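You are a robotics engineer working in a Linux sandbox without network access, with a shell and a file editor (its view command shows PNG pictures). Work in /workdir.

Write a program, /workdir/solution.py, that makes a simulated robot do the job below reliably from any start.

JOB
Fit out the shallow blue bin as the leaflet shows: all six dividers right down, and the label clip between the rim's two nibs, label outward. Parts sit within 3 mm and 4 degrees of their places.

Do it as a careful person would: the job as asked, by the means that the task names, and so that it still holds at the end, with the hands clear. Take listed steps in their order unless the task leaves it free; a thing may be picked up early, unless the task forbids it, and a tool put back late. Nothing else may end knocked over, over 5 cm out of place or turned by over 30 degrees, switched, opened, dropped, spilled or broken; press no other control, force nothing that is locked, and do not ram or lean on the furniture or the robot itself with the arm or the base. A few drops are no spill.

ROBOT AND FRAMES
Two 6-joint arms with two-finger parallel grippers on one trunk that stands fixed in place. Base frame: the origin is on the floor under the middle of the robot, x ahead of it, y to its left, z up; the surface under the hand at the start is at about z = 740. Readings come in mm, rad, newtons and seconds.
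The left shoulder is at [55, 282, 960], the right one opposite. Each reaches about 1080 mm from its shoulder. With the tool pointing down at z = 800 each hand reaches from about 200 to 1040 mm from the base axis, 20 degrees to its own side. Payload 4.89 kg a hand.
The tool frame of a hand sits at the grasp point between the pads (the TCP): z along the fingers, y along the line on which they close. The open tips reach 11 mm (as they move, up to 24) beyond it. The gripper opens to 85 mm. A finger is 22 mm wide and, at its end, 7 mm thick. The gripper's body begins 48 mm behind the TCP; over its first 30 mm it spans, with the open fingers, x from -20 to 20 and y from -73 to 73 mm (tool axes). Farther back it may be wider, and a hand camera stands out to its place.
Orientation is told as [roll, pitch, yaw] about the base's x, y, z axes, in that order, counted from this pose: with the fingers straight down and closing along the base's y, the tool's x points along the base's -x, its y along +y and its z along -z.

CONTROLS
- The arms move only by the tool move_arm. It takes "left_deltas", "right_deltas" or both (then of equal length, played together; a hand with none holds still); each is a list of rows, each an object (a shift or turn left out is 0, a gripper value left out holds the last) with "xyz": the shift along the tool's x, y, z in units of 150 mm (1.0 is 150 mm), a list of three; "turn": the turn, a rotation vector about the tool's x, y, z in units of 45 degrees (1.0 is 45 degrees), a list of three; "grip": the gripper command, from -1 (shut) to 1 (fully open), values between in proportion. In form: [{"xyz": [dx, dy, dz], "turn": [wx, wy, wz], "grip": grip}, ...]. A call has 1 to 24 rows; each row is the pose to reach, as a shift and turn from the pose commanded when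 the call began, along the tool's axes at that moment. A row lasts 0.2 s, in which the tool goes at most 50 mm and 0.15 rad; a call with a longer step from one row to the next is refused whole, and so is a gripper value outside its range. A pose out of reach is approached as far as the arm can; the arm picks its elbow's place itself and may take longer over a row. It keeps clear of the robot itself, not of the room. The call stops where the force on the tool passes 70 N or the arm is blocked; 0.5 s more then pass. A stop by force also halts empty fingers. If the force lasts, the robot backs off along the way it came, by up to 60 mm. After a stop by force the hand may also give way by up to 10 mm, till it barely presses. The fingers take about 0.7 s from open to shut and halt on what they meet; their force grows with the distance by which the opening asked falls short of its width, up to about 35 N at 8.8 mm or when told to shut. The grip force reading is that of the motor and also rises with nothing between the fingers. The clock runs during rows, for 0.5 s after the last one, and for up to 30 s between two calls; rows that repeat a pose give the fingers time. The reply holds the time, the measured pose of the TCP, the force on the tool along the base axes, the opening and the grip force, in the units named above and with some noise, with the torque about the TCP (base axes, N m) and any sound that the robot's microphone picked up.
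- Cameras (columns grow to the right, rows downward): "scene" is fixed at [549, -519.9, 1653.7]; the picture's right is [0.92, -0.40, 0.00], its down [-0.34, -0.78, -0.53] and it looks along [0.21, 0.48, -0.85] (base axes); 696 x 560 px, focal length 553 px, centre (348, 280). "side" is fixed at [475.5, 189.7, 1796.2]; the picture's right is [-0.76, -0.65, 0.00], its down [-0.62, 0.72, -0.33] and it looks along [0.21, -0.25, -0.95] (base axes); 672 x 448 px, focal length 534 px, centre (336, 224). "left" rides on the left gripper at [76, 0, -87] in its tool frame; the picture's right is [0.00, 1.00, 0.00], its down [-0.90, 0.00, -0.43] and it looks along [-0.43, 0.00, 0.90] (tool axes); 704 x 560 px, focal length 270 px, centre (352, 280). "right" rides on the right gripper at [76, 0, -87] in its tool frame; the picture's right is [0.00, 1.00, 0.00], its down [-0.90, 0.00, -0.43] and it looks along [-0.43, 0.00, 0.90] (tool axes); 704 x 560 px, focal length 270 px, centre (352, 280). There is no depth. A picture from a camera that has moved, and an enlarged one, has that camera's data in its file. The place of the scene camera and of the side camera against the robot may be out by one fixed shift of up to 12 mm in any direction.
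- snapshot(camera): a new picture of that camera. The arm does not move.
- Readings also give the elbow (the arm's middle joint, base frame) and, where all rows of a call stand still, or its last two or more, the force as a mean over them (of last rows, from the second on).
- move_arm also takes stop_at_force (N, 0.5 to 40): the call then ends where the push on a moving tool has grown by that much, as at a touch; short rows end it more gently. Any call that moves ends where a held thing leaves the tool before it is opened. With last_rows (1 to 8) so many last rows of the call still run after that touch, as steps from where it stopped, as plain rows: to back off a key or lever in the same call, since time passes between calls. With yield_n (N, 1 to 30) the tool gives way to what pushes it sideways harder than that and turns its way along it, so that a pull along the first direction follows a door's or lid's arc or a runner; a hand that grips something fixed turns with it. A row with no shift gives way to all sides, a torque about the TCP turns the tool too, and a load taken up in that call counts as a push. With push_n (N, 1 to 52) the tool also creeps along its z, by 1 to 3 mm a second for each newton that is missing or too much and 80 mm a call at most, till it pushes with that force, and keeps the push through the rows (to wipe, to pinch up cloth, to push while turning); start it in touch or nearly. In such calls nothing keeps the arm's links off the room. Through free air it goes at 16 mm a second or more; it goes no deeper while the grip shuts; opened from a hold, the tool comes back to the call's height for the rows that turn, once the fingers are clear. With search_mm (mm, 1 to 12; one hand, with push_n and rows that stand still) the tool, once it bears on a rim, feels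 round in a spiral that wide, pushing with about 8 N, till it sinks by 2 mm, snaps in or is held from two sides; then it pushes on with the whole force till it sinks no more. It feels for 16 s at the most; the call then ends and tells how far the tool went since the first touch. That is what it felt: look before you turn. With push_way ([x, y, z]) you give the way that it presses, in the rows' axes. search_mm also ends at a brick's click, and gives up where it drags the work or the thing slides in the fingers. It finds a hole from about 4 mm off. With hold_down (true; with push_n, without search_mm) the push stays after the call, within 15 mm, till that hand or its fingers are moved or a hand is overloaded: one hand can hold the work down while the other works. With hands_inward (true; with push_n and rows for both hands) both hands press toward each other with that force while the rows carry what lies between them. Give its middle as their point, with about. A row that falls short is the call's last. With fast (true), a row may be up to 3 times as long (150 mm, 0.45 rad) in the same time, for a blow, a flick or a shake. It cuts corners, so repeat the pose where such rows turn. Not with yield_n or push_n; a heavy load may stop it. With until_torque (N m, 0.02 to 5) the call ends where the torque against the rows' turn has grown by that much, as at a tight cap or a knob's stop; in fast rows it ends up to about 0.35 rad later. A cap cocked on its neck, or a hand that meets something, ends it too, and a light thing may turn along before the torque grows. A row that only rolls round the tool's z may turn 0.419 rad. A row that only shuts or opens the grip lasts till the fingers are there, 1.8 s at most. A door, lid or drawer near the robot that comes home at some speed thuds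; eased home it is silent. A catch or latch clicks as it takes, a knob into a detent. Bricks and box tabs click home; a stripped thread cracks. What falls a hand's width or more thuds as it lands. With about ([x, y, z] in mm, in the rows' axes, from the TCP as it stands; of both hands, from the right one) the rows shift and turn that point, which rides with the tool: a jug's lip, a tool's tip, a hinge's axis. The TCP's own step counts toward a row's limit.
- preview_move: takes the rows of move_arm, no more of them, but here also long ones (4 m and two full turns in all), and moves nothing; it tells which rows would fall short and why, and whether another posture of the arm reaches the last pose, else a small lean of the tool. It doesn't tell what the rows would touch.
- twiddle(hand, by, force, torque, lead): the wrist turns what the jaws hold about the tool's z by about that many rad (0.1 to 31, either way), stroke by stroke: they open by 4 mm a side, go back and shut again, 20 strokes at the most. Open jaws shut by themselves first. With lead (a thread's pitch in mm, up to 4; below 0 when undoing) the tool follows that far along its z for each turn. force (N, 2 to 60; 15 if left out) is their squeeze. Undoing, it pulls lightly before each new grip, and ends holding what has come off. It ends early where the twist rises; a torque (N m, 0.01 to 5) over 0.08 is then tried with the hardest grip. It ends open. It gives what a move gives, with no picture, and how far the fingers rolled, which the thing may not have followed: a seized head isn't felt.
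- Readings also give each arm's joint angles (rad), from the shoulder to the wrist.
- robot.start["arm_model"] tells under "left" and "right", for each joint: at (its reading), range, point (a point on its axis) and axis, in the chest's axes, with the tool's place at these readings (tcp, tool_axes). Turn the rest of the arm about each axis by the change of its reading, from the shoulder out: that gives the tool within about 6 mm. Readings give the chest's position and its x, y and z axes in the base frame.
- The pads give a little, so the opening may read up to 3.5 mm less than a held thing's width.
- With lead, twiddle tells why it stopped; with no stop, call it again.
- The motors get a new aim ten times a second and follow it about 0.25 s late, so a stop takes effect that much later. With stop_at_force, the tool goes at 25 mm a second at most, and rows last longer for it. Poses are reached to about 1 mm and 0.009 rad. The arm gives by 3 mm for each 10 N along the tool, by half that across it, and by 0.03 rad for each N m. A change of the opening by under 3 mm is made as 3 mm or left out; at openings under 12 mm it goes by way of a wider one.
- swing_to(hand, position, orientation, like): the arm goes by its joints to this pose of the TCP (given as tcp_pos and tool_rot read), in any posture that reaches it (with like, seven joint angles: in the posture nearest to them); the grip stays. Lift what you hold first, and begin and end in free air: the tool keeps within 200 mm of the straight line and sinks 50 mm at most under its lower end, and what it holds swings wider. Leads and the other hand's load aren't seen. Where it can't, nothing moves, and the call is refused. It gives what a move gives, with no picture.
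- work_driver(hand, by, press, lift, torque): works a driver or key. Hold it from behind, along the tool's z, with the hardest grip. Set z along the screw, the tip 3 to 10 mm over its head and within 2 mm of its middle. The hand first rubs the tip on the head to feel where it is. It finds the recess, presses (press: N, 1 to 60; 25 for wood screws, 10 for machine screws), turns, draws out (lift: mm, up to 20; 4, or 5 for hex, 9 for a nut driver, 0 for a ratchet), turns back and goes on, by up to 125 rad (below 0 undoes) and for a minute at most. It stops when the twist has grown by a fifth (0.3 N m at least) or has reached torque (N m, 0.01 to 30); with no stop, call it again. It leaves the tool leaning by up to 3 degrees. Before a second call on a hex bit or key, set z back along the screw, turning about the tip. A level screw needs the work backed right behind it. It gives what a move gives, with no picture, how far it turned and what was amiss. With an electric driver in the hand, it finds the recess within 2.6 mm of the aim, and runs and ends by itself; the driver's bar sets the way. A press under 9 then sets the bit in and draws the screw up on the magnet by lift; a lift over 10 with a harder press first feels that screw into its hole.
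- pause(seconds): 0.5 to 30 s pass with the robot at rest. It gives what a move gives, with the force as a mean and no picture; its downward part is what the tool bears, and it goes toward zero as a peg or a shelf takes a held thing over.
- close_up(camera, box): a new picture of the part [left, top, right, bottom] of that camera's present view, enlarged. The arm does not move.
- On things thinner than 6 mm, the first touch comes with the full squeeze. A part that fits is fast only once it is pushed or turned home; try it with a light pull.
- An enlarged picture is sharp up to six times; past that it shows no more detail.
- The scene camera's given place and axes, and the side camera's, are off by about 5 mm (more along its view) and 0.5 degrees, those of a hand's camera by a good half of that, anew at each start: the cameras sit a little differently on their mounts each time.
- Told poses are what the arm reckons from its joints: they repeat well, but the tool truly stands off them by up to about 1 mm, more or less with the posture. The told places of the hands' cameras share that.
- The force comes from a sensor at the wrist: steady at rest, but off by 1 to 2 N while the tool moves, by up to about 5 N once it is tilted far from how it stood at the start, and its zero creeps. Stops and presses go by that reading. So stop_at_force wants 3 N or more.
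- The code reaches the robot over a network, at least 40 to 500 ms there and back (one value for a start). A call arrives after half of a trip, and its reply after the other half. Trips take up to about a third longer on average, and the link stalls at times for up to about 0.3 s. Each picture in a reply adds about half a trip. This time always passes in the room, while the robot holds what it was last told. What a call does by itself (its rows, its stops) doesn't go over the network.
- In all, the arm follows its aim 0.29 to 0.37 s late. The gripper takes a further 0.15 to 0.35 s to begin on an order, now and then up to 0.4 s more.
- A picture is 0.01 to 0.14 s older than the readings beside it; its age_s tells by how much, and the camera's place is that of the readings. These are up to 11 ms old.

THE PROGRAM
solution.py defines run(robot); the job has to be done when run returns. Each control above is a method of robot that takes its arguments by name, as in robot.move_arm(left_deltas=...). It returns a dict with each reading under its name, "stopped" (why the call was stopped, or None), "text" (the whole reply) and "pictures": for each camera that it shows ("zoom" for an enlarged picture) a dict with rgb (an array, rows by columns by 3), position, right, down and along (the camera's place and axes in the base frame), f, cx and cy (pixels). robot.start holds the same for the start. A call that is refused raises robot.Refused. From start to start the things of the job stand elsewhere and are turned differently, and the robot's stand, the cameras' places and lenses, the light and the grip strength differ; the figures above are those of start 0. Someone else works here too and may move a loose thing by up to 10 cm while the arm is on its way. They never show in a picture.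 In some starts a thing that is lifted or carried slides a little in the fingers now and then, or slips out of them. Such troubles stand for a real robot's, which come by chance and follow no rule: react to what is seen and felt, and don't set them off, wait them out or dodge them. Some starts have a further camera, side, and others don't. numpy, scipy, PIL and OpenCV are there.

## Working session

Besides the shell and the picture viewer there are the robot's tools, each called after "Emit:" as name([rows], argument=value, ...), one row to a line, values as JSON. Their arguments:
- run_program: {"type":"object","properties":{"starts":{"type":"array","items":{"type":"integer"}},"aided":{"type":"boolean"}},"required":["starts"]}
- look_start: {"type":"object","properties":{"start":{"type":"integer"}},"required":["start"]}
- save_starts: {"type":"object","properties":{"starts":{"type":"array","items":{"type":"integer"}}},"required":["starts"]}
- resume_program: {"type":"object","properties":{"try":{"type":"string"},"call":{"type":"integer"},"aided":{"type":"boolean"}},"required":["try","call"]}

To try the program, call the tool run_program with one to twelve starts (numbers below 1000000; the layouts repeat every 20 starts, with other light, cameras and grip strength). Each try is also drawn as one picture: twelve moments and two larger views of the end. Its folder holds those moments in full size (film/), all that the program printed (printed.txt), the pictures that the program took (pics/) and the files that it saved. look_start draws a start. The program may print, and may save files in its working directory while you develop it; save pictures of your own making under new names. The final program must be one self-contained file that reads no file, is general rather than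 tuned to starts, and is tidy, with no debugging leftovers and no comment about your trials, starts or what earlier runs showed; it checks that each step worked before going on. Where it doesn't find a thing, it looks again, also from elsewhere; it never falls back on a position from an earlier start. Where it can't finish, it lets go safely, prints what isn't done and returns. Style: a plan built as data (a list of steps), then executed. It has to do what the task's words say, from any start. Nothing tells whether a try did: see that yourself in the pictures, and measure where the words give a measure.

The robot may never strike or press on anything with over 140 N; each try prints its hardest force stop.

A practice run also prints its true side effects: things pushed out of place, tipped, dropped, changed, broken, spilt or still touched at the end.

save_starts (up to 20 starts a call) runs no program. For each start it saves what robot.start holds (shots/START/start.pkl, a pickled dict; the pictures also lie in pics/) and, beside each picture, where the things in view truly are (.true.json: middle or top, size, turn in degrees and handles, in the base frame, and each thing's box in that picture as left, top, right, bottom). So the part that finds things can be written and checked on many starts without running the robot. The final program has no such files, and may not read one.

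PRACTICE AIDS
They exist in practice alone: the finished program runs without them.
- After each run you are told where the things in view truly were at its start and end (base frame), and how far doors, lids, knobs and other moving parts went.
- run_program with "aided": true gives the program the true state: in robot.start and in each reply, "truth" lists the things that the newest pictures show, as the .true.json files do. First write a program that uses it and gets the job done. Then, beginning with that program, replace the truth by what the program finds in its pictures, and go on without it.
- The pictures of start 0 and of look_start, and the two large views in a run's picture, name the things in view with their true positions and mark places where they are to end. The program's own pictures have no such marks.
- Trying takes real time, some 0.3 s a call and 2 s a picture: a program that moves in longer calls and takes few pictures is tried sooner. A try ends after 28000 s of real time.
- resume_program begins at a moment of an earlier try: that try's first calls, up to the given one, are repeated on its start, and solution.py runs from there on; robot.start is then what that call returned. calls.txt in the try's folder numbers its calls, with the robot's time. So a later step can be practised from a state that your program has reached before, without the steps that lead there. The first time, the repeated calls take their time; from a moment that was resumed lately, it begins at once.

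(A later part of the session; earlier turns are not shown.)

```bash
cd /workdir && wc -l src/*.py dev/hooks.py && cat src/a_geometry.py src/b_shapes.py src/c_arm.py
```

```text
  116 src/a_geometry.py
  166 src/b_shapes.py
  175 src/c_arm.py
  514 src/d_vision.py
   71 src/e_grasps.py
  125 src/f_bench.py
  176 src/g_finding.py
  331 src/h_handling.py
   62 src/i_plan.py
   74 dev/hooks.py
 1810 total
"""Fits out the kitting bin: two long dividers, four short ones across them, then the label clip.

Lengths are in mm and angles in rad. A pose is a 4 x 4 matrix in the base frame unless it is said otherwise.
"""
from dataclasses import dataclass
from functools import cached_property, lru_cache
from itertools import combinations, product

import cv2
import numpy as np
from scipy.spatial.transform import Rotation

DEG = np.pi / 180
X, Y, Z = np.eye(3)
TABLE = 740


class Trouble(Exception):
    """An attempt did not work."""


class Lost(Trouble):
    """A thing is no longer where it was thought to be."""

    def __init__(self, thing, how):
        super().__init__(f"the {thing.shape.name} {how}")
        self.thing = thing


# ---------------------------------------------------------------- poses

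def pose(position=(0, 0, 0), turn=(0, 0, 0)):
    """Poses from positions and rotation vectors, singly or in stacks."""
    position, turn = np.broadcast_arrays(np.asarray(position, float), np.asarray(turn, float))
    out = np.zeros(position.shape[:-1] + (4, 4))
    out[..., :3, :3] = Rotation.from_rotvec(turn.reshape(-1, 3).copy()).as_matrix().reshape(turn.shape + (3,))
    out[..., :3, 3] = position
    out[..., 3, 3] = 1
    return out


def turned(axis, angle):
    return pose(turn=np.multiply.outer(angle, axis))


def upright(x, y, z, yaw):
    return pose(np.stack(np.broadcast_arrays(x, y, z), -1), np.multiply.outer(yaw, Z))


def raised(frame, height):
    return pose(np.multiply.outer(height, Z)) @ frame


def backed(tool, distance):
    return tool @ pose(np.multiply.outer(distance, -Z))


def inverse(frame):
    return np.linalg.inv(frame)


def carry(frame, points):
    """Points given in a frame, or in each of a stack of frames, seen from outside it."""
    return points @ np.swapaxes(frame[..., :3, :3], -1, -2) + frame[..., None, :3, 3]


def turn_of(frame):
    return Rotation.from_matrix(frame[..., :3, :3]).as_rotvec()


def heading_of(vectors):
    return np.arctan2(vectors[..., 1], vectors[..., 0])


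def yaw_of(frame):
    return heading_of(frame[..., :3, 0])


def wrap(angle, period=2 * np.pi):
    return (angle + period / 2) % period - period / 2


def length(vectors):
    return np.sqrt(dot(vectors, vectors))


def dot(a, b):
    return np.einsum("...i,...i->...", a, b)


def unit(vectors):
    return vectors / np.maximum(length(vectors), 1e-9)[..., None]


def swing(a, b):
    """The smallest turn that takes direction a to direction b."""
    axis = np.cross(a, b)
    return pose(turn=unit(axis) * np.arctan2(length(axis), dot(a, b))[..., None])


def grid(*axes):
    return np.stack(np.meshgrid(*axes, indexing="ij"), -1).reshape(-1, len(axes)).astype(float)


def straight(start, goal, step):
    """Evenly spaced poses after start, up to goal."""
    change = inverse(start) @ goal
    shift, turn = change[:3, 3], turn_of(change)
    count = int(max(length(shift) / step, length(turn) / (0.003 * step))) + 1
    shares = np.arange(1, count + 1)[:, None] / count
    return start @ pose(shares * shift, shares * turn)


FINGERS_DOWN = turned(Y, np.pi)


# ---------------------------------------------------------------- the things of the job

WOOD, GREY, GLARE, BLUE, YELLOW, RED = range(6)
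RIM_HEIGHT, RIM_WIDTH, FLOOR_HEIGHT, NIB_PLACE = 72, 8, 4, 22.5
SHORT_PLACES, LONG_PLACES = (-85.2, -28.4, 28.4, 85.2), (-30.7, 30.7)
HALF_TURNS = pose(turn=np.pi * np.array([0 * X, X, Y, Z]))
QUARTER_TURNS = pose(turn=Rotation.create_group("O").as_rotvec())


@dataclass(eq=False)
class Shape:
    name: str
    colour: int
    boxes: np.ndarray  # solid boxes: lower and upper corner
    edges: np.ndarray  # samples along the edges: place, direction, and the normals of the two faces
    skin: np.ndarray  # places that show the colour
    lookalikes: np.ndarray  # moves that leave the outline much the same
    sides: np.ndarray = None  # level edges by which a standing shape is found, as pairs of ends

    @cached_property
    def balls(self):
        """Small balls over the faces of the boxes."""
        centres = []
        for low, high in self.boxes:
            inset = np.minimum(1.5, (high - low) / 2)
            lattice = grid(*(np.linspace(a, b, int(np.ceil((b - a) / 12)) + 1) for a, b in zip(low + inset, high - inset)))
            centres.append(lattice[np.minimum(lattice - low, high - lattice).min(1) < 1.6])
        return np.c_[np.concatenate(centres), np.full(sum(map(len, centres)), 1.5)]


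@dataclass(eq=False)
class Thing:
    shape: Shape
    pose: np.ndarray

    @property
    def centre(self):
        return self.pose[:3, 3]

    @property
    def balls(self):
        return place_balls(self.pose, self.shape.balls)

    def gap(self, balls):
        """The least distance to a set of balls, or to each of a stack of sets."""
        local = carry(inverse(self.pose), balls[..., :3])
        least = np.inf
        for low, high in self.shape.boxes:
            beyond = np.maximum(low - local, local - high)
            deepest = np.maximum(np.maximum(beyond[..., 0], beyond[..., 1]), beyond[..., 2])
            least = np.minimum(least, length(np.maximum(beyond, 0)) + np.minimum(deepest, 0))
        return (least - balls[..., 3]).min(-1)


def edge(start, end, normal, other_normal, spacing):
    start, end = np.array(start, float), np.array(end, float)
    count = max(1, round(length(end - start) / spacing))
    return [(start + (k + 0.5) / count * (end - start), unit(end - start), normal, other_normal) for k in range(count)]


def face_edges(corners, normal, spacing, hollow=False):
    """The edges round a face, or round a hole in one, whose sides stand square to it."""
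    corners = np.array(corners, float)
    following = np.roll(corners, -1, 0)
    sense = np.sign(np.cross(corners, following).sum(0) @ normal) * (-1 if hollow else 1)
    return [sample for a, b in zip(corners, following) if length(b - a) > 4.5
            for sample in edge(a, b, normal, sense * unit(np.cross(b - a, normal)), spacing)]


def drawn(edges):
    """The same edges as mere lines on their first face, seen only where that face is."""
    return [(place, direction, normal, unit(normal + 0.01 * other)) for place, direction, normal, other in edges]


def rectangle(half_x, half_y, z):
    return [(-half_x, -half_y, z), (half_x, -half_y, z), (half_x, half_y, z), (-half_x, half_y, z)]


def two_sides(half_x, half_y, z):
    return np.array(rectangle(half_x, half_y, z), float)[[[0, 1], [1, 2]]]


def mirrored(box, axis):
    return [box, np.sort(np.multiply(box, 1 - 2 * axis), 0)]


def bin_shape():
    """Origin under the middle, x along the length, the nibs on the wall at -y."""
    edges = (face_edges(rectangle(150, 100, RIM_HEIGHT), Z, 10)
             + face_edges(rectangle(142, 92, RIM_HEIGHT), Z, 16, hollow=True))
    for x, side in product((-NIB_PLACE, NIB_PLACE), (-1, 1)):
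        edges += edge((x + 1.5 * side, -99, RIM_HEIGHT + 5), (x + 1.5 * side, -93, RIM_HEIGHT + 5), Z, side * X, 3)
    boxes = ([((-150, -100, 0), (150, 100, FLOOR_HEIGHT))]
             + mirrored(((142, -100, 0), (150, 100, RIM_HEIGHT)), X)
             + mirrored(((-150, 92, 0), (150, 100, RIM_HEIGHT)), Y))
    walls = grid(np.linspace(-143, 143, 7), np.linspace(-93, 93, 5), [10, 68])
    walls = walls[(np.abs(walls[:, :2]) > (142, 92)).any(1)]
    return Shape("bin", BLUE, np.array(boxes, float), np.array(edges), walls, HALF_TURNS[:1], two_sides(150, 100, RIM_HEIGHT))


def divider_shape(name, colour, half, slots, slotted):
    """Origin in the middle, x along the length, z up; the slots open toward z * slotted."""
    outline = [(half, 30), (half, -30), (-half, -30), (-half, 30)]
    for x in slots:
        outline += [(x - 1.9, 30), (x - 1.9, 0), (x + 1.9, 0), (x + 1.9, 30)]
    edges = [sample for side in (-1, 1)
             for sample in face_edges([(x, 1.5 * side, z * slotted) for x, z in outline], side * Y, 14)]
    skin = grid(np.linspace(10 - half, half - 10, 2 * len(slots) + 2), [0], [-25, 0, 25])
    return Shape(name, colour, np.array([((-half, -1.5, -30), (half, 1.5, 30))]), np.array(edges), skin,
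                 np.concatenate([pose(k * (slots[1] - slots[0]) * X) @ HALF_TURNS[:2] for k in (0, -1, 1, -2, 2)]))


def clip_shape():
    """Origin in the middle, x along the rim, the opening downward, the label at -y."""
    outside = [(-8.5, -16.5), (-8.5, 16.5), (8.5, 16.5), (8.5, -16.5)]
    inside = [(-4.3, -16.5), (-4.3, 13.5), (4.3, 13.5), (4.3, -16.5)]
    edges = drawn(face_edges([(x, -8.5, z) for x, z, _ in rectangle(17, 12, 0)], -Y, 5, hollow=True))
    for side in (-1, 1):
        end = face_edges([(20 * side, y, z) for y, z in outside], side * X, 5)
        end += drawn(face_edges([(20 * side, y, z) for y, z in inside], side * X, 3, hollow=True))
        edges += [sample for sample in end if sample[0][2] > -16.4]
        for z in (-16.5, 16.5):
            edges += edge((-20, 8.5 * side, z), (20, 8.5 * side, z), side * Y, np.sign(z) * Z, 5)
        edges += drawn(edge((-20, 5.8 * side, -16.5), (20, 5.8 * side, -16.5), -Z, -side * Y, 5))
    skin = grid([-18.5, 0, 18.5], [-7.5, 7.5], [-15, 15])
    return Shape("label clip", RED, np.array([((-20, -8.5, -16.5), (20, 8.5, 16.5))]), np.array(edges), skin, QUARTER_TURNS)


def rack_shape(name, half_x, half_y):
    """Origin under the middle, x along the dividers that it takes."""
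    boxes = [((-half_x, -half_y, 0), (half_x, half_y, 4))] + mirrored(((48, -half_y, 0), (64, half_y, 24)), X)
    skin = grid(np.linspace(4 - half_x, half_x - 4, 6), np.linspace(4 - half_y, half_y - 4, 6), [5])
    edges = face_edges(rectangle(half_x, half_y, 4), Z, 10)
    return Shape(name, GREY, np.array(boxes, float), np.array(edges), skin, HALF_TURNS[:1], two_sides(half_x, half_y, 4))


def leaflet_shape():
    """Origin under the middle of the lower edge; the sheet leans back toward +x. It is solid as a flight of steps."""
    up, front = np.array([np.sin(28 * DEG), 0, np.cos(28 * DEG)]), np.array([-np.cos(28 * DEG), 0, np.sin(28 * DEG)])
    corners = [rise * up + y * Y + 3 * Z for y, rise in ((-210, 0), (210, 0), (210, 297), (-210, 297))]
    skin = [rise * up + y * Y + 3 * Z for y, rise in grid(np.linspace(-204, 204, 10), np.linspace(6, 291, 7))
            if abs(y) > 200 or not 10 < rise < 285]
    boxes = [((z * up[0] / up[2] - 6, -210, 0), (193, 210, z + 33.2)) for z in np.arange(8) * 33.2]
    return Shape("leaflet", GREY, np.array(boxes), np.array(face_edges(corners, front, 16)), np.array(skin), HALF_TURNS[:1], np.reshape(corners, (2, 2, 3)))


BIN, CLIP, LEAFLET = bin_shape(), clip_shape(), leaflet_shape()
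LONG = divider_shape("long divider", GREY, 141, SHORT_PLACES, 1)
SHORT = divider_shape("short divider", YELLOW, 91, LONG_PLACES, -1)
LONG_RACK = rack_shape("long dividers' rack", 78, 45)
SHORT_RACK = rack_shape("short dividers' rack", 78, 92)
RACKS = {LONG: LONG_RACK, SHORT: SHORT_RACK}


@dataclass(eq=False)
class Seat:
    name: str
    shape: Shape
    places: np.ndarray  # the right poses of the part, in the bin's frame
    push: float  # N


SEATS = ([Seat(f"long divider {k}", LONG, upright(0, y, FLOOR_HEIGHT + 30, (0, np.pi)), 15) for k, y in enumerate(LONG_PLACES, 1)]
         + [Seat(f"short divider {k}", SHORT, upright(x, 0, FLOOR_HEIGHT + 30, (-np.pi / 2, np.pi / 2)), 15)
            for k, x in enumerate(SHORT_PLACES, 1)]
         + [Seat("label clip", CLIP, upright(0, -96, RIM_HEIGHT - 13.5, (0,)), 28)])
# ---------------------------------------------------------------- arms

FULLY_OPEN = 85
SAFE_HEIGHT = 102  # over the table: clear of everything but the leaflet
TOOL_LENGTH = 242
UPPER_ARM, FOREARM, WRIST_ASIDE, WRIST_AHEAD = 425, 392, 134, 100


def tip_reach(opening):
    """How far the fingertips stand beyond the TCP."""
    return np.sqrt(57.15 ** 2 - (opening / 2 - 5.1) ** 2) - 32.8


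@lru_cache(maxsize=None)
def hand_balls(opening):
    """The hand as balls (x, y, z, radius) in the tool frame."""
    half, tip = opening / 2, tip_reach(opening)
    finger = [(x, half + 3.5, tip - z, 3.5) for x in (-7.5, 0, 7.5) for z in np.arange(3.5, 38, 6.2)]
    finger += [(0, half + 6.5, tip - z, 6.5) for z in (12, 20, 28, 36)]
    for x, share in product((-1, 1), np.linspace(0, 1, 4)):
        finger.append((7 * x, half + 25 + share * (35 - half), tip - 50 - share * 44, 9))
        finger.append((10 * x, half + 9 + share * (4 - half), tip - 46 - share * (tip + 22), 8))
    body = [(0, 0, -68, 20), (0, 22, -82, 20), (0, -22, -82, 20), (22, 0, -112, 16),
            (80, 0, -100, 22), (52, 0, -115, 13), (-38, 0, -102, 24)]
    body += [(0, 0, z, 41) for z in (-130, -160, -190)]
    return np.array(finger + [(x, -y, z, r) for x, y, z, r in finger] + body, float)


def place_balls(frames, balls):
    centres = carry(frames, balls[:, :3])
    return np.concatenate([centres, np.broadcast_to(balls[:, 3:], centres.shape[:-1] + (1,))], -1)


def headroom(balls):
    return (balls[..., 2] - balls[..., 3]).min(-1) - TABLE


def ball_gap(a, b):
    """The least distance between two sets of balls; the first may be a stack of sets."""
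    squares = dot(a[..., :3], a[..., :3])[..., None] + dot(b[:, :3], b[:, :3]) - 2 * a[..., :3] @ b[:, :3].T
    return (np.sqrt(np.maximum(squares, 0)) - a[..., 3:] - b[:, 3]).min((-1, -2))


class Arm:
    """One arm: what it can reach, the room it takes, and its moves."""

    def __init__(self, robot, side):
        self.robot, self.side = robot, side
        self.sign = 1 if side == "left" else -1
        self.base = np.add(robot.start["chest position"], robot.start["arm_model"][side]["point"][0])
        self.home = pose((450, 440 * self.sign, TABLE + 280)) @ FINGERS_DOWN
        self.partner = self.held = self.held_at = None
        self.read(robot.start)
        self.aim = self.pose

    def read(self, reply):
        turn = Rotation.from_euler("xyz", reply[f"{self.side}_tool_rot"]).as_rotvec()
        self.pose = pose(reply[f"{self.side}_tcp_pos"], turn) @ FINGERS_DOWN
        self.force = np.array(reply[f"{self.side}_wrist_force"])
        self.opening = reply[f"{self.side}_opening"]
        if self.held:
            self.held.pose = self.pose @ self.held_at

    def hold(self, thing):
        self.held, self.held_at = thing, inverse(self.pose) @ thing.pose

    def posture(self, tools, spare=0):
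        """For tool poses: the joints' places from the wrist to the shoulder, and whether the arm gets there."""
        axis = tools[..., :3, 2]
        wrist = tools[..., :3, 3] - TOOL_LENGTH * axis
        out = wrist - self.base
        heading = heading_of(out) + self.sign * np.arcsin(WRIST_ASIDE / np.maximum(length(out[..., :2]), WRIST_ASIDE))
        across = np.stack([-np.sin(heading), np.cos(heading), 0 * heading], -1)
        ahead = unit(np.cross(axis, across))
        middle = wrist - WRIST_AHEAD * ahead
        forearm_end = middle + self.sign * WRIST_ASIDE * across
        span, chord = length(forearm_end - self.base), unit(forearm_end - self.base)
        along = (span ** 2 + UPPER_ARM ** 2 - FOREARM ** 2) / (2 * span)
        rise = np.sqrt(np.maximum(UPPER_ARM ** 2 - along ** 2, 0))
        elbow = self.base + along[..., None] * chord + rise[..., None] * np.cross(chord, across)
        inward = -self.sign * WRIST_ASIDE * across
        reached = ((span < UPPER_ARM + FOREARM - 7 - spare) & (span > 300) & (np.abs(dot(axis, across)) < 0.93)
                   & (dot(tools[..., :3, 0], ahead) < np.cos(12 * DEG)) & (axis[..., 2] < -0.2))
        return np.stack([wrist, middle, forearm_end, elbow, elbow + inward, self.base + inward], -2), reached

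    def reaches(self, tools, spare=0):
        return self.posture(tools, spare)[1]

    def link_balls(self, tools):
        joints = self.posture(tools)[0]
        balls = []
        for link, (count, radius) in enumerate(((2, 62), (2, 62), (7, 55), (2, 75), (6, 65))):
            for share in np.arange(count) / count:
                centre = (1 - share) * joints[..., link, :] + share * joints[..., link + 1, :]
                balls.append(np.concatenate([centre, np.full(centre.shape[:-1] + (1,), radius)], -1))
        return np.stack(balls, -2)

    def balls(self, tools, opening=None):
        hand = hand_balls(round(self.opening if opening is None else opening))
        return np.concatenate([place_balls(tools, hand), self.link_balls(tools)], -2)

    def loaded_balls(self, tools, opening=None):
        if not self.held:
            return self.balls(tools, opening)
        return np.concatenate([self.balls(tools), place_balls(tools @ self.held_at, self.held.shape.balls)], -2)

    def lifted(self, tool, height=SAFE_HEIGHT):
        """The pose raised, if need be, till the hand and its load are that high over the table."""
        return raised(tool, max(0, height - headroom(self.loaded_balls(tool, 20))))

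    def between(self, start, goal, shares):
        """Poses on the line from start to goal, spinning the way round that the wrist allows."""
        ends = []
        for tool in (start, goal):
            lean = swing(-Z, tool[:3, 2])
            joints = self.posture(tool)[0]
            ahead = lean[:3, :3].T @ (joints[0] - joints[1])
            heading = heading_of(ahead)
            spin = heading + wrap(yaw_of(inverse(lean) @ tool @ FINGERS_DOWN) - heading)
            ends.append(np.r_[tool[:3, 3], turn_of(lean), spin])
        mix = ends[0] + np.outer(shares, ends[1] - ends[0])
        return pose(mix[:, :3], mix[:, 3:6]) @ turned(Z, mix[:, 6]) @ FINGERS_DOWN

    def route(self, stations, step):
        """One pose a row from the present aim through the stations."""
        legs = []
        for start, goal in zip([self.aim] + list(stations), stations):
            probe = self.between(start, goal, np.linspace(0, 1, 9))
            angle = 8 * length(turn_of(inverse(probe[:-1]) @ probe[1:])).max()
            count = int(max(length(goal[:3, 3] - start[:3, 3]) / step, angle / 0.135)) + 1
            legs.append(self.between(start, goal, np.arange(1, count + 1) / count))
        return np.concatenate(legs)

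    def follow(self, path, opening=None, rest=0, **options):
        """Moves through the poses; tells whether something stopped the hand."""
        path = list(path) + [path[-1]] * rest
        for first in range(0, len(path), 24):
            changes = inverse(self.aim) @ np.array(path[first:first + 24])
            rows = [{"xyz": (c[:3, 3] / 150).tolist(), "turn": (turn_of(c) / (45 * DEG)).tolist()} for c in changes]
            if opening is not None:
                rows[0]["grip"] = float(2 * opening / FULLY_OPEN - 1)
            reply = self.robot.move_arm(**{f"{self.side}_deltas": rows}, **options)
            self.read(reply)
            self.partner.read(reply)
            self.aim = self.aim @ changes[-1]
            if reply["stopped"] or "push_n" in options or length(self.aim[:3, 3] - self.pose[:3, 3]) > 8:
                self.aim = self.pose
            for arm in (self, self.partner):
                if arm.held and (arm.opening < 1 or "left the tool" in reply["text"]):
                    thing, arm.held = arm.held, None
                    raise Lost(thing, "slipped out of the fingers")
            if reply["stopped"]:
                return True
        return False

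    def move(self, goal, step=30, **options):
        return self.follow(straight(self.aim, goal, step), **options)

    def feel(self, goal, force=5):
        """Creeps toward a pose; tells whether the hand met something on the way."""
        return self.move(goal, step=5, stop_at_force=force)

    def settle(self, goal):
        """Goes to a pose close by in free air, and takes out what the arm falls short of it."""
        for _ in range(3):
            self.move(goal, step=15, rest=2)
            self.aim = self.pose
            miss = inverse(goal) @ self.pose
            if length(miss[:3, 3]) < 0.5 and length(turn_of(miss)) < 0.003:
                break

    def grip(self, opening):
        self.follow([self.aim], opening, rest=2)
```

```bash
cd /workdir && cat src/d_vision.py
```

```text
# ---------------------------------------------------------------- pictures

DIRECTIONS = 12


def told_pose(picture):
    axes = np.transpose([picture["right"], picture["down"], picture["along"]])
    return pose(picture["position"], Rotation.from_matrix(axes).as_rotvec())


class Camera:
    """What is learned about a camera as its pictures come in."""

    def __init__(self, picture, arm=None):
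        self.arm, self.focus, self.size = arm, picture["f"], np.array(picture["rgb"].shape[1::-1])
        self.mount = inverse(arm.pose) @ told_pose(picture) if arm else told_pose(picture)
        self.correction = np.eye(4)  # from the told pose to the true one
        self.wood = np.array([[38, 0.25, 20]])  # samples of the table's hue, saturation and chroma

    def box_around(self, target, radius):
        """The part of the present view that shows a ball."""
        seen = carry(inverse(self.arm.pose @ self.mount if self.arm else self.mount), target[None])[0]
        size = self.size * np.clip(2 * radius * self.focus / seen[2] / self.size[1], 1 / 6, 1)
        corner = np.clip(seen[:2] * self.focus / seen[2] + (self.size - size) / 2, 0, self.size - size)
        return np.r_[corner, corner + size].tolist()

    def classify(self, rgb):
        """A colour class for each pixel. Yellow and grey are told from the wood by how this camera shows it."""
        smooth = cv2.GaussianBlur(rgb, (0, 0), 0.8).astype(np.float32) / 255
        hue, saturation, value = cv2.split(cv2.cvtColor(smooth, cv2.COLOR_RGB2HSV))
        light, a, b = cv2.split(cv2.cvtColor(smooth, cv2.COLOR_RGB2Lab))
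        chroma = np.hypot(a, b)
        warm = (hue > 15) & (hue < 70)
        yellow = warm & (hue > 36) & ((b > 40) | ((saturation > 0.7) & (b > 14)))
        plain = warm & ~yellow & (chroma > 9) & (light > 40) & (value < 0.98)
        self.wood = np.r_[self.wood, np.c_[hue[plain], saturation[plain], chroma[plain]][::400]]
        wood_hue, wood_saturation, wood_chroma = np.median(self.wood, 0)
        classes = np.where(light > 96, GLARE, GREY).astype(np.uint8)
        classes[warm & (chroma > 0.62 * wood_chroma)] = WOOD
        yellow |= warm & (hue > wood_hue + 7) & (chroma > 1.45 * wood_chroma)
        yellow |= warm & (hue > 35) & (saturation > 0.1 + 1.5 * wood_saturation) & (b > 14)
        classes[yellow] = YELLOW
        classes[(hue > 195) & (hue < 255) & (saturation > 0.28) & (b < -9)] = BLUE
        classes[(hue > 170) & (hue < 225) & (saturation > 0.12) & (value > 0.96)] = BLUE
        classes[((hue < 16) | (hue > 335)) & (saturation > 0.33) & (a > 9)] = RED
        return classes


def find_edges(rgb):
    """Edge pixels as (column, row), their exact places and their normals."""
    smooth = cv2.GaussianBlur(rgb.astype(np.float32), (0, 0), 0.8)
    red, green, blue = cv2.split(smooth)
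    layers = cv2.merge([(red + green + blue) / 3, (red - green) * 0.7, ((red + green) / 2 - blue) * 0.7])
    dx, dy = cv2.Sobel(layers, -1, 1, 0), cv2.Sobel(layers, -1, 0, 1)
    xx, xy, yy = dot(dx, dx), dot(dx, dy), dot(dy, dy)
    angle = np.arctan2(2 * xy, xx - yy) / 2
    strength = np.sqrt((xx + yy + np.hypot(xx - yy, 2 * xy)) / 2)
    nx, ny = np.cos(angle), np.sin(angle)
    floor = max(2.2 * float(np.median(strength[::4, ::4])), 12)
    thin = cv2.Canny((strength * nx).astype(np.int16), (strength * ny).astype(np.int16), floor, 1.6 * floor, L2gradient=True)
    rows, columns = np.add(np.nonzero(thin[3:-3, 3:-3]), 3)
    pixels, normals = np.c_[columns, rows], np.c_[nx[rows, columns], ny[rows, columns]]
    sideways = (np.abs(normals[:, 0]) > np.abs(normals[:, 1])).astype(int)
    profile = np.array([strength[rows + k * (1 - sideways), columns + k * sideways] for k in range(-3, 4)])
    before, peak, after = profile[2:5]
    shift = np.clip((after - before) / np.maximum(2 * (2 * peak - before - after), 1e-3), -0.7, 0.7)
    exact = pixels + 0.5 + shift[:, None] * np.c_[sideways, 1 - sideways]
    sharp = profile.min(0) < 0.55 * peak
    return pixels[sharp], exact[sharp], normals[sharp]


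class View:
    """A picture, with where it was taken from and what hides parts of it."""

    def __init__(self, camera, picture, robot_balls):
        self.camera, self.rgb = camera, np.ascontiguousarray(picture["rgb"])
        self.told, self.wobble = told_pose(picture), np.eye(4)
        self.focus, self.middle = picture["f"], np.array([picture["cx"], picture["cy"]])
        self.size = np.array(self.rgb.shape[1::-1])
        self.classes = camera.classify(self.rgb)
        self.edges = find_edges(self.rgb)
        self.robot_depth = self.draw_robot(robot_balls)
        self.hide_behind([])

    @property
    def pose(self):
        return self.told @ self.camera.correction @ self.wobble

    def pixels(self, seen):
        return seen[..., :2] * (self.focus / np.maximum(seen[..., 2:], 1)) + self.middle

    def project(self, points):
        seen = carry(inverse(self.pose), points)
        return self.pixels(seen), seen[..., 2]

    def at(self, image, pixels):
        scale = image.shape[1] / self.size[0]
        columns = np.clip(pixels[..., 0] * scale, 0, image.shape[1] - 1).astype(int)
        rows = np.clip(pixels[..., 1] * scale, 0, image.shape[0] - 1).astype(int)
        return image[rows, columns]

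    def shows(self, pixels, depth):
        inside = (np.abs(pixels[..., 0] - self.size[0] / 2) < self.size[0] / 2 - 4) & (
            np.abs(pixels[..., 1] - self.size[1] / 2) < self.size[1] / 2 - 4)
        return inside & (depth > 20) & (depth < self.at(self.depth, pixels) - 1.5)

    def rays(self, stride):
        rows, columns = np.mgrid[stride / 2:self.size[1]:stride, stride / 2:self.size[0]:stride]
        return np.dstack([(columns - self.middle[0]) / self.focus, (rows - self.middle[1]) / self.focus,
                          np.ones_like(rows)]).astype(np.float32)

    def draw_robot(self, balls):
        rays = unit(self.rays(4))
        depth = np.full(rays.shape[:2], 1e5, np.float32)
        for centre, radius in zip(carry(inverse(self.pose), balls[:, :3]), balls[:, 3] + 3):
            if length(centre) > radius + 25 and centre[2] > 0:
                covered = rays @ unit(centre).astype(np.float32) > np.sqrt(1 - (radius / length(centre)) ** 2)
                depth[covered] = np.minimum(depth[covered], centre[2] - radius)
        return cv2.resize(depth, tuple((self.size // 2).tolist()), interpolation=cv2.INTER_NEAREST)

    def hide_behind(self, things, claimed=None):
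        """Notes how far one sees before these things or the robot are met, and blanks the outlines of a colour."""
        depth = np.full(self.robot_depth.shape, 1e5, np.float32)
        owner = np.zeros(depth.shape, np.uint8)
        rays = self.rays(2)
        for number, thing in enumerate(things, 1):
            eye = (inverse(thing.pose) @ self.pose).astype(np.float32)
            for box in thing.shape.boxes.astype(np.float32):
                corners = self.project(carry(thing.pose, grid(*box.T)))[0] / 2
                left, top = np.maximum(corners.min(0), 0).astype(int)
                right, bottom = np.maximum(corners.max(0) + 2, 0).astype(int)
                window = np.s_[top:bottom, left:right]
                enter, leave = 0, 1e5
                for axis in range(3):
                    slope = rays[window] @ eye[axis, :3] + 1e-9
                    one, two = (box[0, axis] - eye[axis, 3]) / slope, (box[1, axis] - eye[axis, 3]) / slope
                    enter, leave = np.maximum(enter, np.minimum(one, two)), np.minimum(leave, np.maximum(one, two))
                hit = (enter < leave) & (enter < depth[window])
                depth[window][hit] = enter[hit]
                owner[window][hit] = number * (thing.shape.colour == claimed)
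        depth[cv2.morphologyEx(owner, cv2.MORPH_GRADIENT, np.ones((3, 3))) > 0] = 0
        self.depth = np.minimum(depth, self.robot_depth)

    def evidence(self, colour, points):
        """1 where a point shows the colour, -1 where it shows another, 0 where it is hidden or in the glare."""
        pixels, depth = self.project(points)
        mask = cv2.dilate((self.classes == colour).astype(np.uint8), np.ones((3, 3)))
        return np.where(self.at(mask, pixels), 1, (self.at(self.classes, pixels) == GLARE) - 1) * self.shows(pixels, depth)

    def lined_with(self, colour, side):
        """Which edge pixels have the colour on that side of them."""
        _, exact, across = self.edges
        beside = np.array([self.at(self.classes, exact - side * k * across) for k in (1, 2, 3)])
        return (np.where(beside == GLARE, GREY, beside) == colour).any(0)

    def lines(self, colour):
        """The straight edges of that colour, each as the two rays to its ends."""
        whole, exact, across = self.edges
        free = (self.lined_with(colour, 1) | self.lined_with(colour, -1)) & (self.at(self.depth, exact) > 120)
        whole, exact, across = whole[free], exact[free], across[free]
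        sketch = np.zeros(self.classes.shape, np.uint8)
        sketch[whole[:, 1], whole[:, 0]] = 1
        seeds = cv2.HoughLinesP(sketch, 1, DEG, 14, minLineLength=16, maxLineGap=3)
        seeds = np.zeros((0, 2, 2)) if seeds is None else seeds.reshape(-1, 2, 2) + 0.5
        unused, found = np.ones(len(exact), bool), []
        for start, end in seeds[np.argsort(-length(seeds[:, 1] - seeds[:, 0]))]:
            middle, along = (start + end) / 2, unit(end - start)
            for _ in range(3):
                normal = np.array([-along[1], along[0]])
                near = np.nonzero((np.abs((exact - middle) @ normal) < 1.2) & (np.abs(across @ normal) > 0.92))[0]
                near = near[np.argsort(exact[near] @ along)]
                runs = np.split(near, np.nonzero(np.diff(exact[near] @ along) > 0.045 * self.focus)[0] + 1)
                run = min(runs, key=lambda run: length(exact[run] - middle).min(initial=1e3))
                if unused[run].sum() < max(10, len(run) / 2):
                    break
                middle = exact[run].mean(0)
                along = np.linalg.eigh(np.cov(exact[run].T))[1][:, 1]
            else:
                unused[run] = False
                found.append(middle + np.outer((exact[run[[0, -1]]] - middle) @ along, along))
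        return self.directions(np.reshape(found, (-1, 2, 2)))

    def directions(self, pixels):
        flat = (pixels - self.middle) / self.focus
        return unit(np.concatenate([flat, np.ones_like(flat[..., :1])], -1)) @ self.pose[:3, :3].T

    def on_level(self, rays, height):
        eye = self.pose[:3, 3]
        return eye + rays * (height - eye[2]) / np.minimum(rays[..., 2:], -1e-3)

    def nearest_edges(self, colour, pixels, normals):
        """The nearest edges that run about the same way and have the colour behind the normal."""
        _, exact, across = self.edges
        direction = np.round(heading_of(normals) * DIRECTIONS / (2 * np.pi)).astype(int)
        columns, rows = (np.clip(pixels[..., k], 0, self.size[k] - 1).astype(int) for k in (0, 1))
        nearest = edge_index(self, colour)[rows, columns, direction % DIRECTIONS]
        return exact[nearest], across[nearest]


@lru_cache(maxsize=6)
def edge_index(view, colour):
    """For each pixel and direction, the nearest edge pixel at which the colour ends in that direction."""
    whole, _, across = view.edges
    lined = {side: view.lined_with(colour, side) for side in (-1, 1)}
    index = np.zeros(view.classes.shape + (DIRECTIONS,), np.min_scalar_type(len(whole)))
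    for k, angle in enumerate(np.arange(DIRECTIONS) * 2 * np.pi / DIRECTIONS):
        agreement = across @ (np.cos(angle), np.sin(angle))
        chosen = np.nonzero((lined[1] & (agreement > 0.87)) | (lined[-1] & (agreement < -0.87)))[0]
        if len(chosen):
            blank = np.ones(view.classes.shape, np.uint8)
            blank[whole[chosen, 1], whole[chosen, 0]] = 0
            labels = cv2.distanceTransformWithLabels(blank, cv2.DIST_L2, 3, labelType=cv2.DIST_LABEL_PIXEL)[1]
            index[..., k] = chosen[labels - 1]
    return index


# ---------------------------------------------------------------- fitting shapes to pictures

LOOSE = np.array([30, 30, 30, 0.4, 0.4, 0.4])
ON_TABLE = np.array([30, 30, 1e-3, 1e-6, 1e-6, 0.3])
MOUNT_PLAY = np.array([3, 3, 3, 0.006, 0.006, 0.006])
ARM_PLAY = np.array([0.3, 0.3, 0.3, 0.0006, 0.0006, 0.0006])


class Match:
    """How the edge samples of a shape, in each of some poses, lie against the edges in a view."""

    def __init__(self, view, shape, poses, gate, stride=1):
        self.places, directions, *faces = np.swapaxes(shape.edges[::stride], 0, 1)
        relative = inverse(view.pose) @ poses
        self.axes = relative[:, :3, :3]
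        eye = inverse(relative)[:, :3, 3]
        one, two = (eye @ face.T - dot(face, self.places) for face in faces)
        self.seen = carry(relative, self.places)
        across = np.cross(self.seen, directions @ np.swapaxes(self.axes, 1, 2))[..., :2]
        outward = np.sign(one * dot(np.cross(*faces), directions))
        self.normals = unit(across) * outward[..., None]
        pixels = view.pixels(self.seen)
        self.visible = ((one > 0) | (two > 0)) & view.shows(pixels, self.seen[..., 2])
        self.outline = self.visible & (one * two < 0)
        self.scale = view.focus / np.maximum(self.seen[..., 2], 20)
        nearest, their_normals = view.nearest_edges(shape.colour, pixels, self.normals)
        self.miss = dot(pixels - nearest, self.normals)
        distance = np.maximum(np.abs(self.miss), length(pixels - nearest) - 1) / (gate * self.scale + 1)
        parallel = np.abs(dot(their_normals, self.normals)) > (0.94 if gate < 3 else 0.8)
        self.support = np.maximum(1 - distance ** 2, 0) ** 2 * (parallel & self.visible)
        self.weight = self.support * np.where(self.outline, 1, 0.3) / (0.5 + 0.3 * self.scale) ** 2

    def pull(self):
        """How the miss changes as a sample moves along the camera's axes."""
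        depthwise = -dot(self.normals, self.seen[..., :2]) / np.maximum(self.seen[..., 2], 20)
        return np.concatenate([self.normals, depthwise[..., None]], -1) * self.scale[..., None]

    def by_thing(self):
        pull = self.pull() @ self.axes
        return np.concatenate([pull, np.cross(self.places, pull)], -1)

    def by_camera(self):
        return -np.concatenate([self.pull(), np.cross(self.seen, self.pull())], -1)


def refine(shape, poses, views, freedom, gates, stride=1):
    """Draws each pose toward the edges in the views, looking ever less far for them."""
    for gate in gates:
        normal, pulled = np.diag((gate / freedom) ** 2), 0
        for view in views:
            match = Match(view, shape, poses, gate, stride)
            slopes = match.by_thing()
            weighted = np.swapaxes(slopes * match.weight[..., None], 1, 2)
            normal, pulled = normal + weighted @ slopes, pulled - weighted @ match.miss[..., None]
        step = np.linalg.solve(normal, pulled)[..., 0]
        poses = poses @ pose(step[:, :3], step[:, 3:])
    return poses


def judge(shape, poses, views, gate=0.8, stride=1):
    """For each pose: a score, the share of its outline that is found, and the share of its skin in its colours."""
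    found = outline = creases = right = wrong = 0
    for view in views:
        match = Match(view, shape, poses, gate, stride)
        found += (match.support * match.outline).sum(1)
        creases += (match.support * ~match.outline).sum(1)
        outline += match.outline.sum(1)
        evidence = view.evidence(shape.colour, carry(poses, shape.skin))
        right += (evidence > 0).sum(1)
        wrong += (evidence < 0).sum(1)
    return stride * (found + 0.5 * creases - 0.3 * outline) - wrong, found / np.maximum(outline, 12), right / np.maximum(right + wrong, 1)


def adjust(freedoms, views, gates=(1, 1, 0.7, 0.7), calibrate=False):
    """Fits things and the views' poses together; with calibrate, also how the cameras sit on their mounts."""
    unknowns = [(thing, "pose", freedom) for thing, freedom in freedoms.items()]
    unknowns += [(view, "wobble", ARM_PLAY * (1 if calibrate else 3)) for view in views]
    if calibrate:
        unknowns += [(camera, "correction", MOUNT_PLAY) for camera in {view.camera for view in views}]
    columns = {owner: 6 * k + np.arange(6) for k, (owner, _, _) in enumerate(unknowns)}
    stiffness = np.concatenate([freedom for _, _, freedom in unknowns]) ** -2.0
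    rest = np.array([owner.pose if owner in freedoms else np.eye(4) for owner, _, _ in unknowns])
    for gate in gates:
        offsets = inverse(rest) @ np.array([getattr(owner, name) for owner, name, _ in unknowns])
        moved = np.c_[offsets[:, :3, 3], turn_of(offsets)].ravel()
        normal, pulled = np.diag(stiffness), -stiffness * moved
        for thing, view in product(freedoms, views):
            match = Match(view, thing.shape, thing.pose[None], gate)
            slopes = np.zeros((len(thing.shape.edges), len(moved)))
            slopes[:, columns[thing]] = match.by_thing()[0]
            for owner in (view, view.camera):
                if owner in columns:
                    slopes[:, columns[owner]] = match.by_camera()[0]
            weighted = slopes.T * match.weight[0]
            normal, pulled = normal + weighted @ slopes, pulled - weighted @ match.miss[0]
        step = np.linalg.solve(normal, pulled)
        for owner, name, _ in unknowns:
            setattr(owner, name, getattr(owner, name) @ pose(*step[columns[owner]].reshape(2, 3)))


def lock_on(thing, view, rng):
    """Shifts the pose of a view till the thing's edges fall on those in the picture."""
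    starts = thing.pose @ pose(rng.normal(0, 5, (120, 3)), rng.normal(0, 0.008, (120, 3)))
    poses = refine(thing.shape, starts, [view], 2 * MOUNT_PLAY, (4, 3, 2, 1.2, 0.8, 0.8))
    seen = poses[np.argmax(judge(thing.shape, poses, [view])[0])]
    view.wobble = view.wobble @ inverse(view.pose) @ thing.pose @ inverse(seen) @ view.pose


def edges_in_space(colour, views, low, high):
    """Straight edges within the bounds that two views may both show, as pairs of ends; the likeliest first."""
    lines = [view.lines(colour) for view in views]
    found, merits = [], []
    for one, two in combinations(range(len(views)), 2):
        eyes = views[one].pose[:3, 3], views[two].pose[:3, 3]
        rays = [bundle.reshape(-1, 2, 3) for bundle in np.broadcast_arrays(lines[one][:, None], lines[two][None])]
        planes = [unit(np.cross(bundle[:, 0], bundle[:, 1])) for bundle in rays]
        along = np.cross(*planes)
        good, along = length(along) > 0.17, unit(along)
        spans = []
        for k in (0, 1):
            ranges = (planes[1 - k] @ (eyes[1 - k] - eyes[k]))[:, None] / (dot(rays[k], planes[1 - k][:, None]) + 1e-9)
            ends = eyes[k] + ranges[..., None] * rays[k]
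            good &= (ranges > 60).all(1) & (ends[..., 2] > low[2]).all(1) & (ends[..., 2] < high[2]).all(1)
            spans.append(np.sort(dot(ends, along[:, None]), 1))
        foot = ends[:, 0] - dot(ends[:, 0], along)[:, None] * along
        least, most = np.minimum(*spans), np.maximum(*spans)
        shared, whole = least[:, 1] - most[:, 0], most[:, 1] - least[:, 0]
        ends = foot[:, None] + np.c_[least[:, 0], most[:, 1]][..., None] * along[:, None]
        good &= (shared > 20) & (whole < 300) & (ends.mean(1) > low).all(1) & (ends.mean(1) < high).all(1)
        found.append(ends[good])
        merits.append((np.abs(shared) ** 1.5 / np.sqrt(whole) * (1 - np.abs(along[:, 2])))[good])
    return np.concatenate(found)[np.argsort(-np.concatenate(merits))]


def divider_guesses(shape, edges):
    """Poses of a divider that has one of the edges as a long edge, from either end on and at any roll about it."""
    half = shape.boxes[0, 1]
    along = unit(edges[:, 1] - edges[:, 0])
    aligned = turned(Z, heading_of(along)) @ turned(Y, -np.arcsin(along[:, 2]))
    middles = np.concatenate([pose(edges[:, 0] + half[0] * along) @ aligned, pose(edges[:, 1] - half[0] * along) @ aligned])
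    return (middles[:, None] @ turned(X, np.arange(0, 360, 10) * DEG) @ pose(-half[2] * Z)).reshape(-1, 4, 4)


def standing_guesses(shape, views):
    """Poses of a shape that stands on the table and has one of its level sides on an edge in a view."""
    poses = []
    for view in views:
        rays = view.lines(shape.colour)
        for start, end in shape.sides:
            ends = view.on_level(rays, TABLE + start[2])
            share = length(ends[:, 1] - ends[:, 0]) / length(end - start)
            ends = ends[(share > 0.2) & (share < 1.15)]
            ends = np.concatenate([ends, ends[:, ::-1]])
            turn = turned(Z, heading_of(ends[:, 1] - ends[:, 0]) - heading_of(end - start))
            poses += [pose(ends[:, 0]) @ turn @ pose(-start), pose(ends[:, 1]) @ turn @ pose(-end)]
    return np.concatenate(poses)


def scatter(poses, copies, spread, rng):
    """The poses, and copies of them moved at random."""
    noise = rng.normal(0, 1, (len(poses) * copies, 6)) * spread
    return np.concatenate([poses, np.repeat(poses, copies, 0) @ pose(noise[:, :3], noise[:, 3:])])


def best_of(shape, poses, views, gate, count, stride=1):
    scores = np.concatenate([judge(shape, poses[k:k + 500], views, gate, stride)[0] for k in range(0, len(poses), 500)])
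    return poses[np.argsort(-scores)[:count]]


def search(shape, guesses, views, freedom, rng, gate=0.8, lookalikes=True):
    """The best fit that comes of the guesses, with the shares of its outline and skin that the views confirm."""
    variants = shape.lookalikes if lookalikes else np.eye(4)[None]
    poses = refine(shape, best_of(shape, guesses, views, gate + 4, 60, stride=3), views, freedom, (8, 5, 3, 2), stride=2)
    poses = (best_of(shape, poses, views, gate + 0.7, 4)[:, None] @ variants).reshape(-1, 4, 4)
    poses = refine(shape, poses, views, freedom, (5, 3, 2, 1.2))
    poses = scatter(best_of(shape, poses, views, gate + 0.4, 3), 20, freedom / 10, rng)
    poses = refine(shape, poses, views, freedom, (3, 2, 1.2, gate))
    poses = best_of(shape, best_of(shape, poses, views, gate, 1) @ variants, views, gate, 1)
    _, outline, skin = judge(shape, poses, views, gate)
    return Thing(shape, poses[0]), outline[0], skin[0]


def hide(views, things, claimed=None):
    for view in views:
        view.hide_behind(things, claimed)


def can_rest(shape, poses, things, slack):
    """Whether a shape in these poses would touch the table or a thing without cutting into any."""
    balls = place_balls(poses, np.c_[shape.skin, np.zeros(len(shape.skin))])
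    gaps = [balls[..., 2].min(-1) - TABLE] + [thing.gap(balls) for thing in things]
    return (np.min(gaps, 0) > -slack) & (np.min(gaps, 0) < 14 + slack)


def at_rest(part):
    """The pose of a part that was seen close to lying or standing on the table, made exact."""
    frame = part.pose
    normal = frame[:3, np.argmax(np.abs(frame[2, :3]))]
    corners = grid(*part.shape.boxes[0].T)
    if abs(normal[2]) > np.cos(2.5 * DEG) and np.sort(carry(frame, corners)[:, 2])[:4].mean() < TABLE + 2.5:
        frame = pose(part.centre) @ swing(normal * np.sign(normal[2]), Z) @ pose(-part.centre) @ frame
    gap = carry(frame, corners)[:, 2].min() - TABLE
    return raised(frame, -gap) if gap < 2.5 else frame


def find_dividers(shape, count, views, low, high, known, rng):
    """Up to so many dividers within the bounds, the plainest first."""
    found = []
    while len(found) < count:
        hide(views, known + found, shape.colour)
        edges = edges_in_space(shape.colour, views, low, high)
        guesses = divider_guesses(shape, edges[length(edges[:, 1] - edges[:, 0]) < 2 * shape.boxes[0, 1, 0] + 15][:50])
        guesses = guesses[can_rest(shape, guesses, known + found, 3)]
        if not len(guesses):
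            break
        divider, outline, skin = search(shape, guesses, views, LOOSE, rng)
        divider.dev = (outline, skin)
        if outline < 0.45 or outline + skin < 1.4:
            break
        found.append(divider)
    for divider in found:
        hide(views, [thing for thing in known + found if thing is not divider])
        guesses = scatter(divider.pose[None], 60, (2, 2, 2, 0.1, 0.01, 0.01), rng)
        again = search(shape, guesses, views, LOOSE, rng)
        divider.pose = at_rest(again[0])
        divider.dev += again[1:]
    return found


def find_standing(shape, views, known, near, within, rng, gate=0.8):
    """A shape that stands on the table not far from a place, or None."""
    hide(views, known, shape.colour)
    guesses = standing_guesses(shape, views)
    guesses = guesses[length(guesses[:, :2, 3] - near[:2]) < within]
    guesses = guesses[sum((view.evidence(shape.colour, carry(guesses, shape.skin)) > 0).sum(1) for view in views) > 5]
    if not len(guesses):
        return None
    thing, outline, skin = search(shape, guesses, views, ON_TABLE, rng, gate)
    return thing if outline > 0.35 and skin > 0.7 else None


def red_spots(views, low, high):
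    """Places within the bounds where the views agree on something red, the best first."""
    spots = [np.zeros((0, 3))]
    for view in views:
        _, _, stats, middles = cv2.connectedComponentsWithStats(
            cv2.morphologyEx((view.classes == RED).astype(np.uint8), cv2.MORPH_CLOSE, np.ones((5, 5))))
        for height in TABLE + np.arange(10, 100, 6):
            places = view.on_level(view.directions(stats[1:, :2] + stats[1:, 2:4] / 2), height)
            pixels, depth = view.project(places)
            size = stats[1:, 2:4].max(1) * depth / view.focus
            spots.append(places[view.shows(pixels, depth) & (size > 12) & (size < 85)])
    spots = np.concatenate(spots)
    spots = spots[(spots > low).all(1) & (spots < high).all(1)]
    around = spots[:, None] + grid(*[(-12, 0, 12)] * 3)
    votes = -(spots[:, 2] - TABLE) / 300
    for view in views:
        evidence = view.evidence(RED, around)
        votes += np.minimum((evidence > 0).mean(1), 0.3) * 3 - 0.5 * (evidence < 0).mean(1)
    return spots[np.argsort(-votes)][:(votes > 0.3).sum()]


def label_lead(clip, views):
    """How much less red the side that is taken for the label's is than the other one; about 0 if neither is seen."""
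    lead = weight = 0
    for view, side in product(views, (-1, 1)):
        facing = side * unit(view.pose[:3, 3] - clip.centre) @ clip.pose[:3, 1]
        if facing > 0.15:
            pixels, depth = view.project(carry(clip.pose, grid(np.linspace(-13, 13, 7), [8.5 * side], (-7, -2, 2, 7))))
            red = view.at(view.classes, pixels[view.shows(pixels, depth)]) == RED
            lead += facing * side * (2 * red.sum() - len(red))
            weight += facing * len(red)
    return lead / (weight + 2)


def find_clip(spot, views, rng):
    """The clip near a spot, on whichever side it lies, or None."""
    rests = np.concatenate([turned(X, np.arange(0, 180, 30) * DEG), turned(Y, np.arange(30, 180, 30) * DEG)])
    guesses = (pose(spot) @ turned(Z, np.arange(0, 180, 10) * DEG)[:, None] @ rests).reshape(-1, 4, 4)
    guesses = refine(CLIP, scatter(guesses, 1, (3, 3, 3, 0.1, 0.1, 0.1), rng), views, LOOSE, (12, 8, 5), stride=3)
    clip, outline, skin = search(CLIP, guesses, views, LOOSE, rng, gate=1.2)
    lead = label_lead(clip, views)
    if lead < 0:
        clip.pose = clip.pose @ HALF_TURNS[3]
    clip.dev = outline, skin, lead
    return clip if outline > 0.4 and skin > 0.6 and abs(lead) > 0.3 else None


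def nib_contrast(place, views):
    """How much the rim's plain top is broken where a bin in this pose has its two nibs."""
    contrasts = []
    for view in views:
        strips = grid((-NIB_PLACE, NIB_PLACE), [0], [0])[:, None] + grid(np.arange(-12, 12, 0.5), (-97.5, -96, -94.5), [RIM_HEIGHT])
        pixels, depth = view.project(carry(place, strips))
        if view.shows(pixels, depth).all():
            shades = cv2.remap(view.rgb, pixels.astype(np.float32) - 0.5, None, cv2.INTER_LINEAR).reshape(2, -1, 9).mean(2)
            contrasts.append(np.abs(shades[:, 6:-6] - (shades[:, :-12] + shades[:, 12:]) / 2).max(1).min())
    return np.mean(contrasts) if contrasts else np.nan
```

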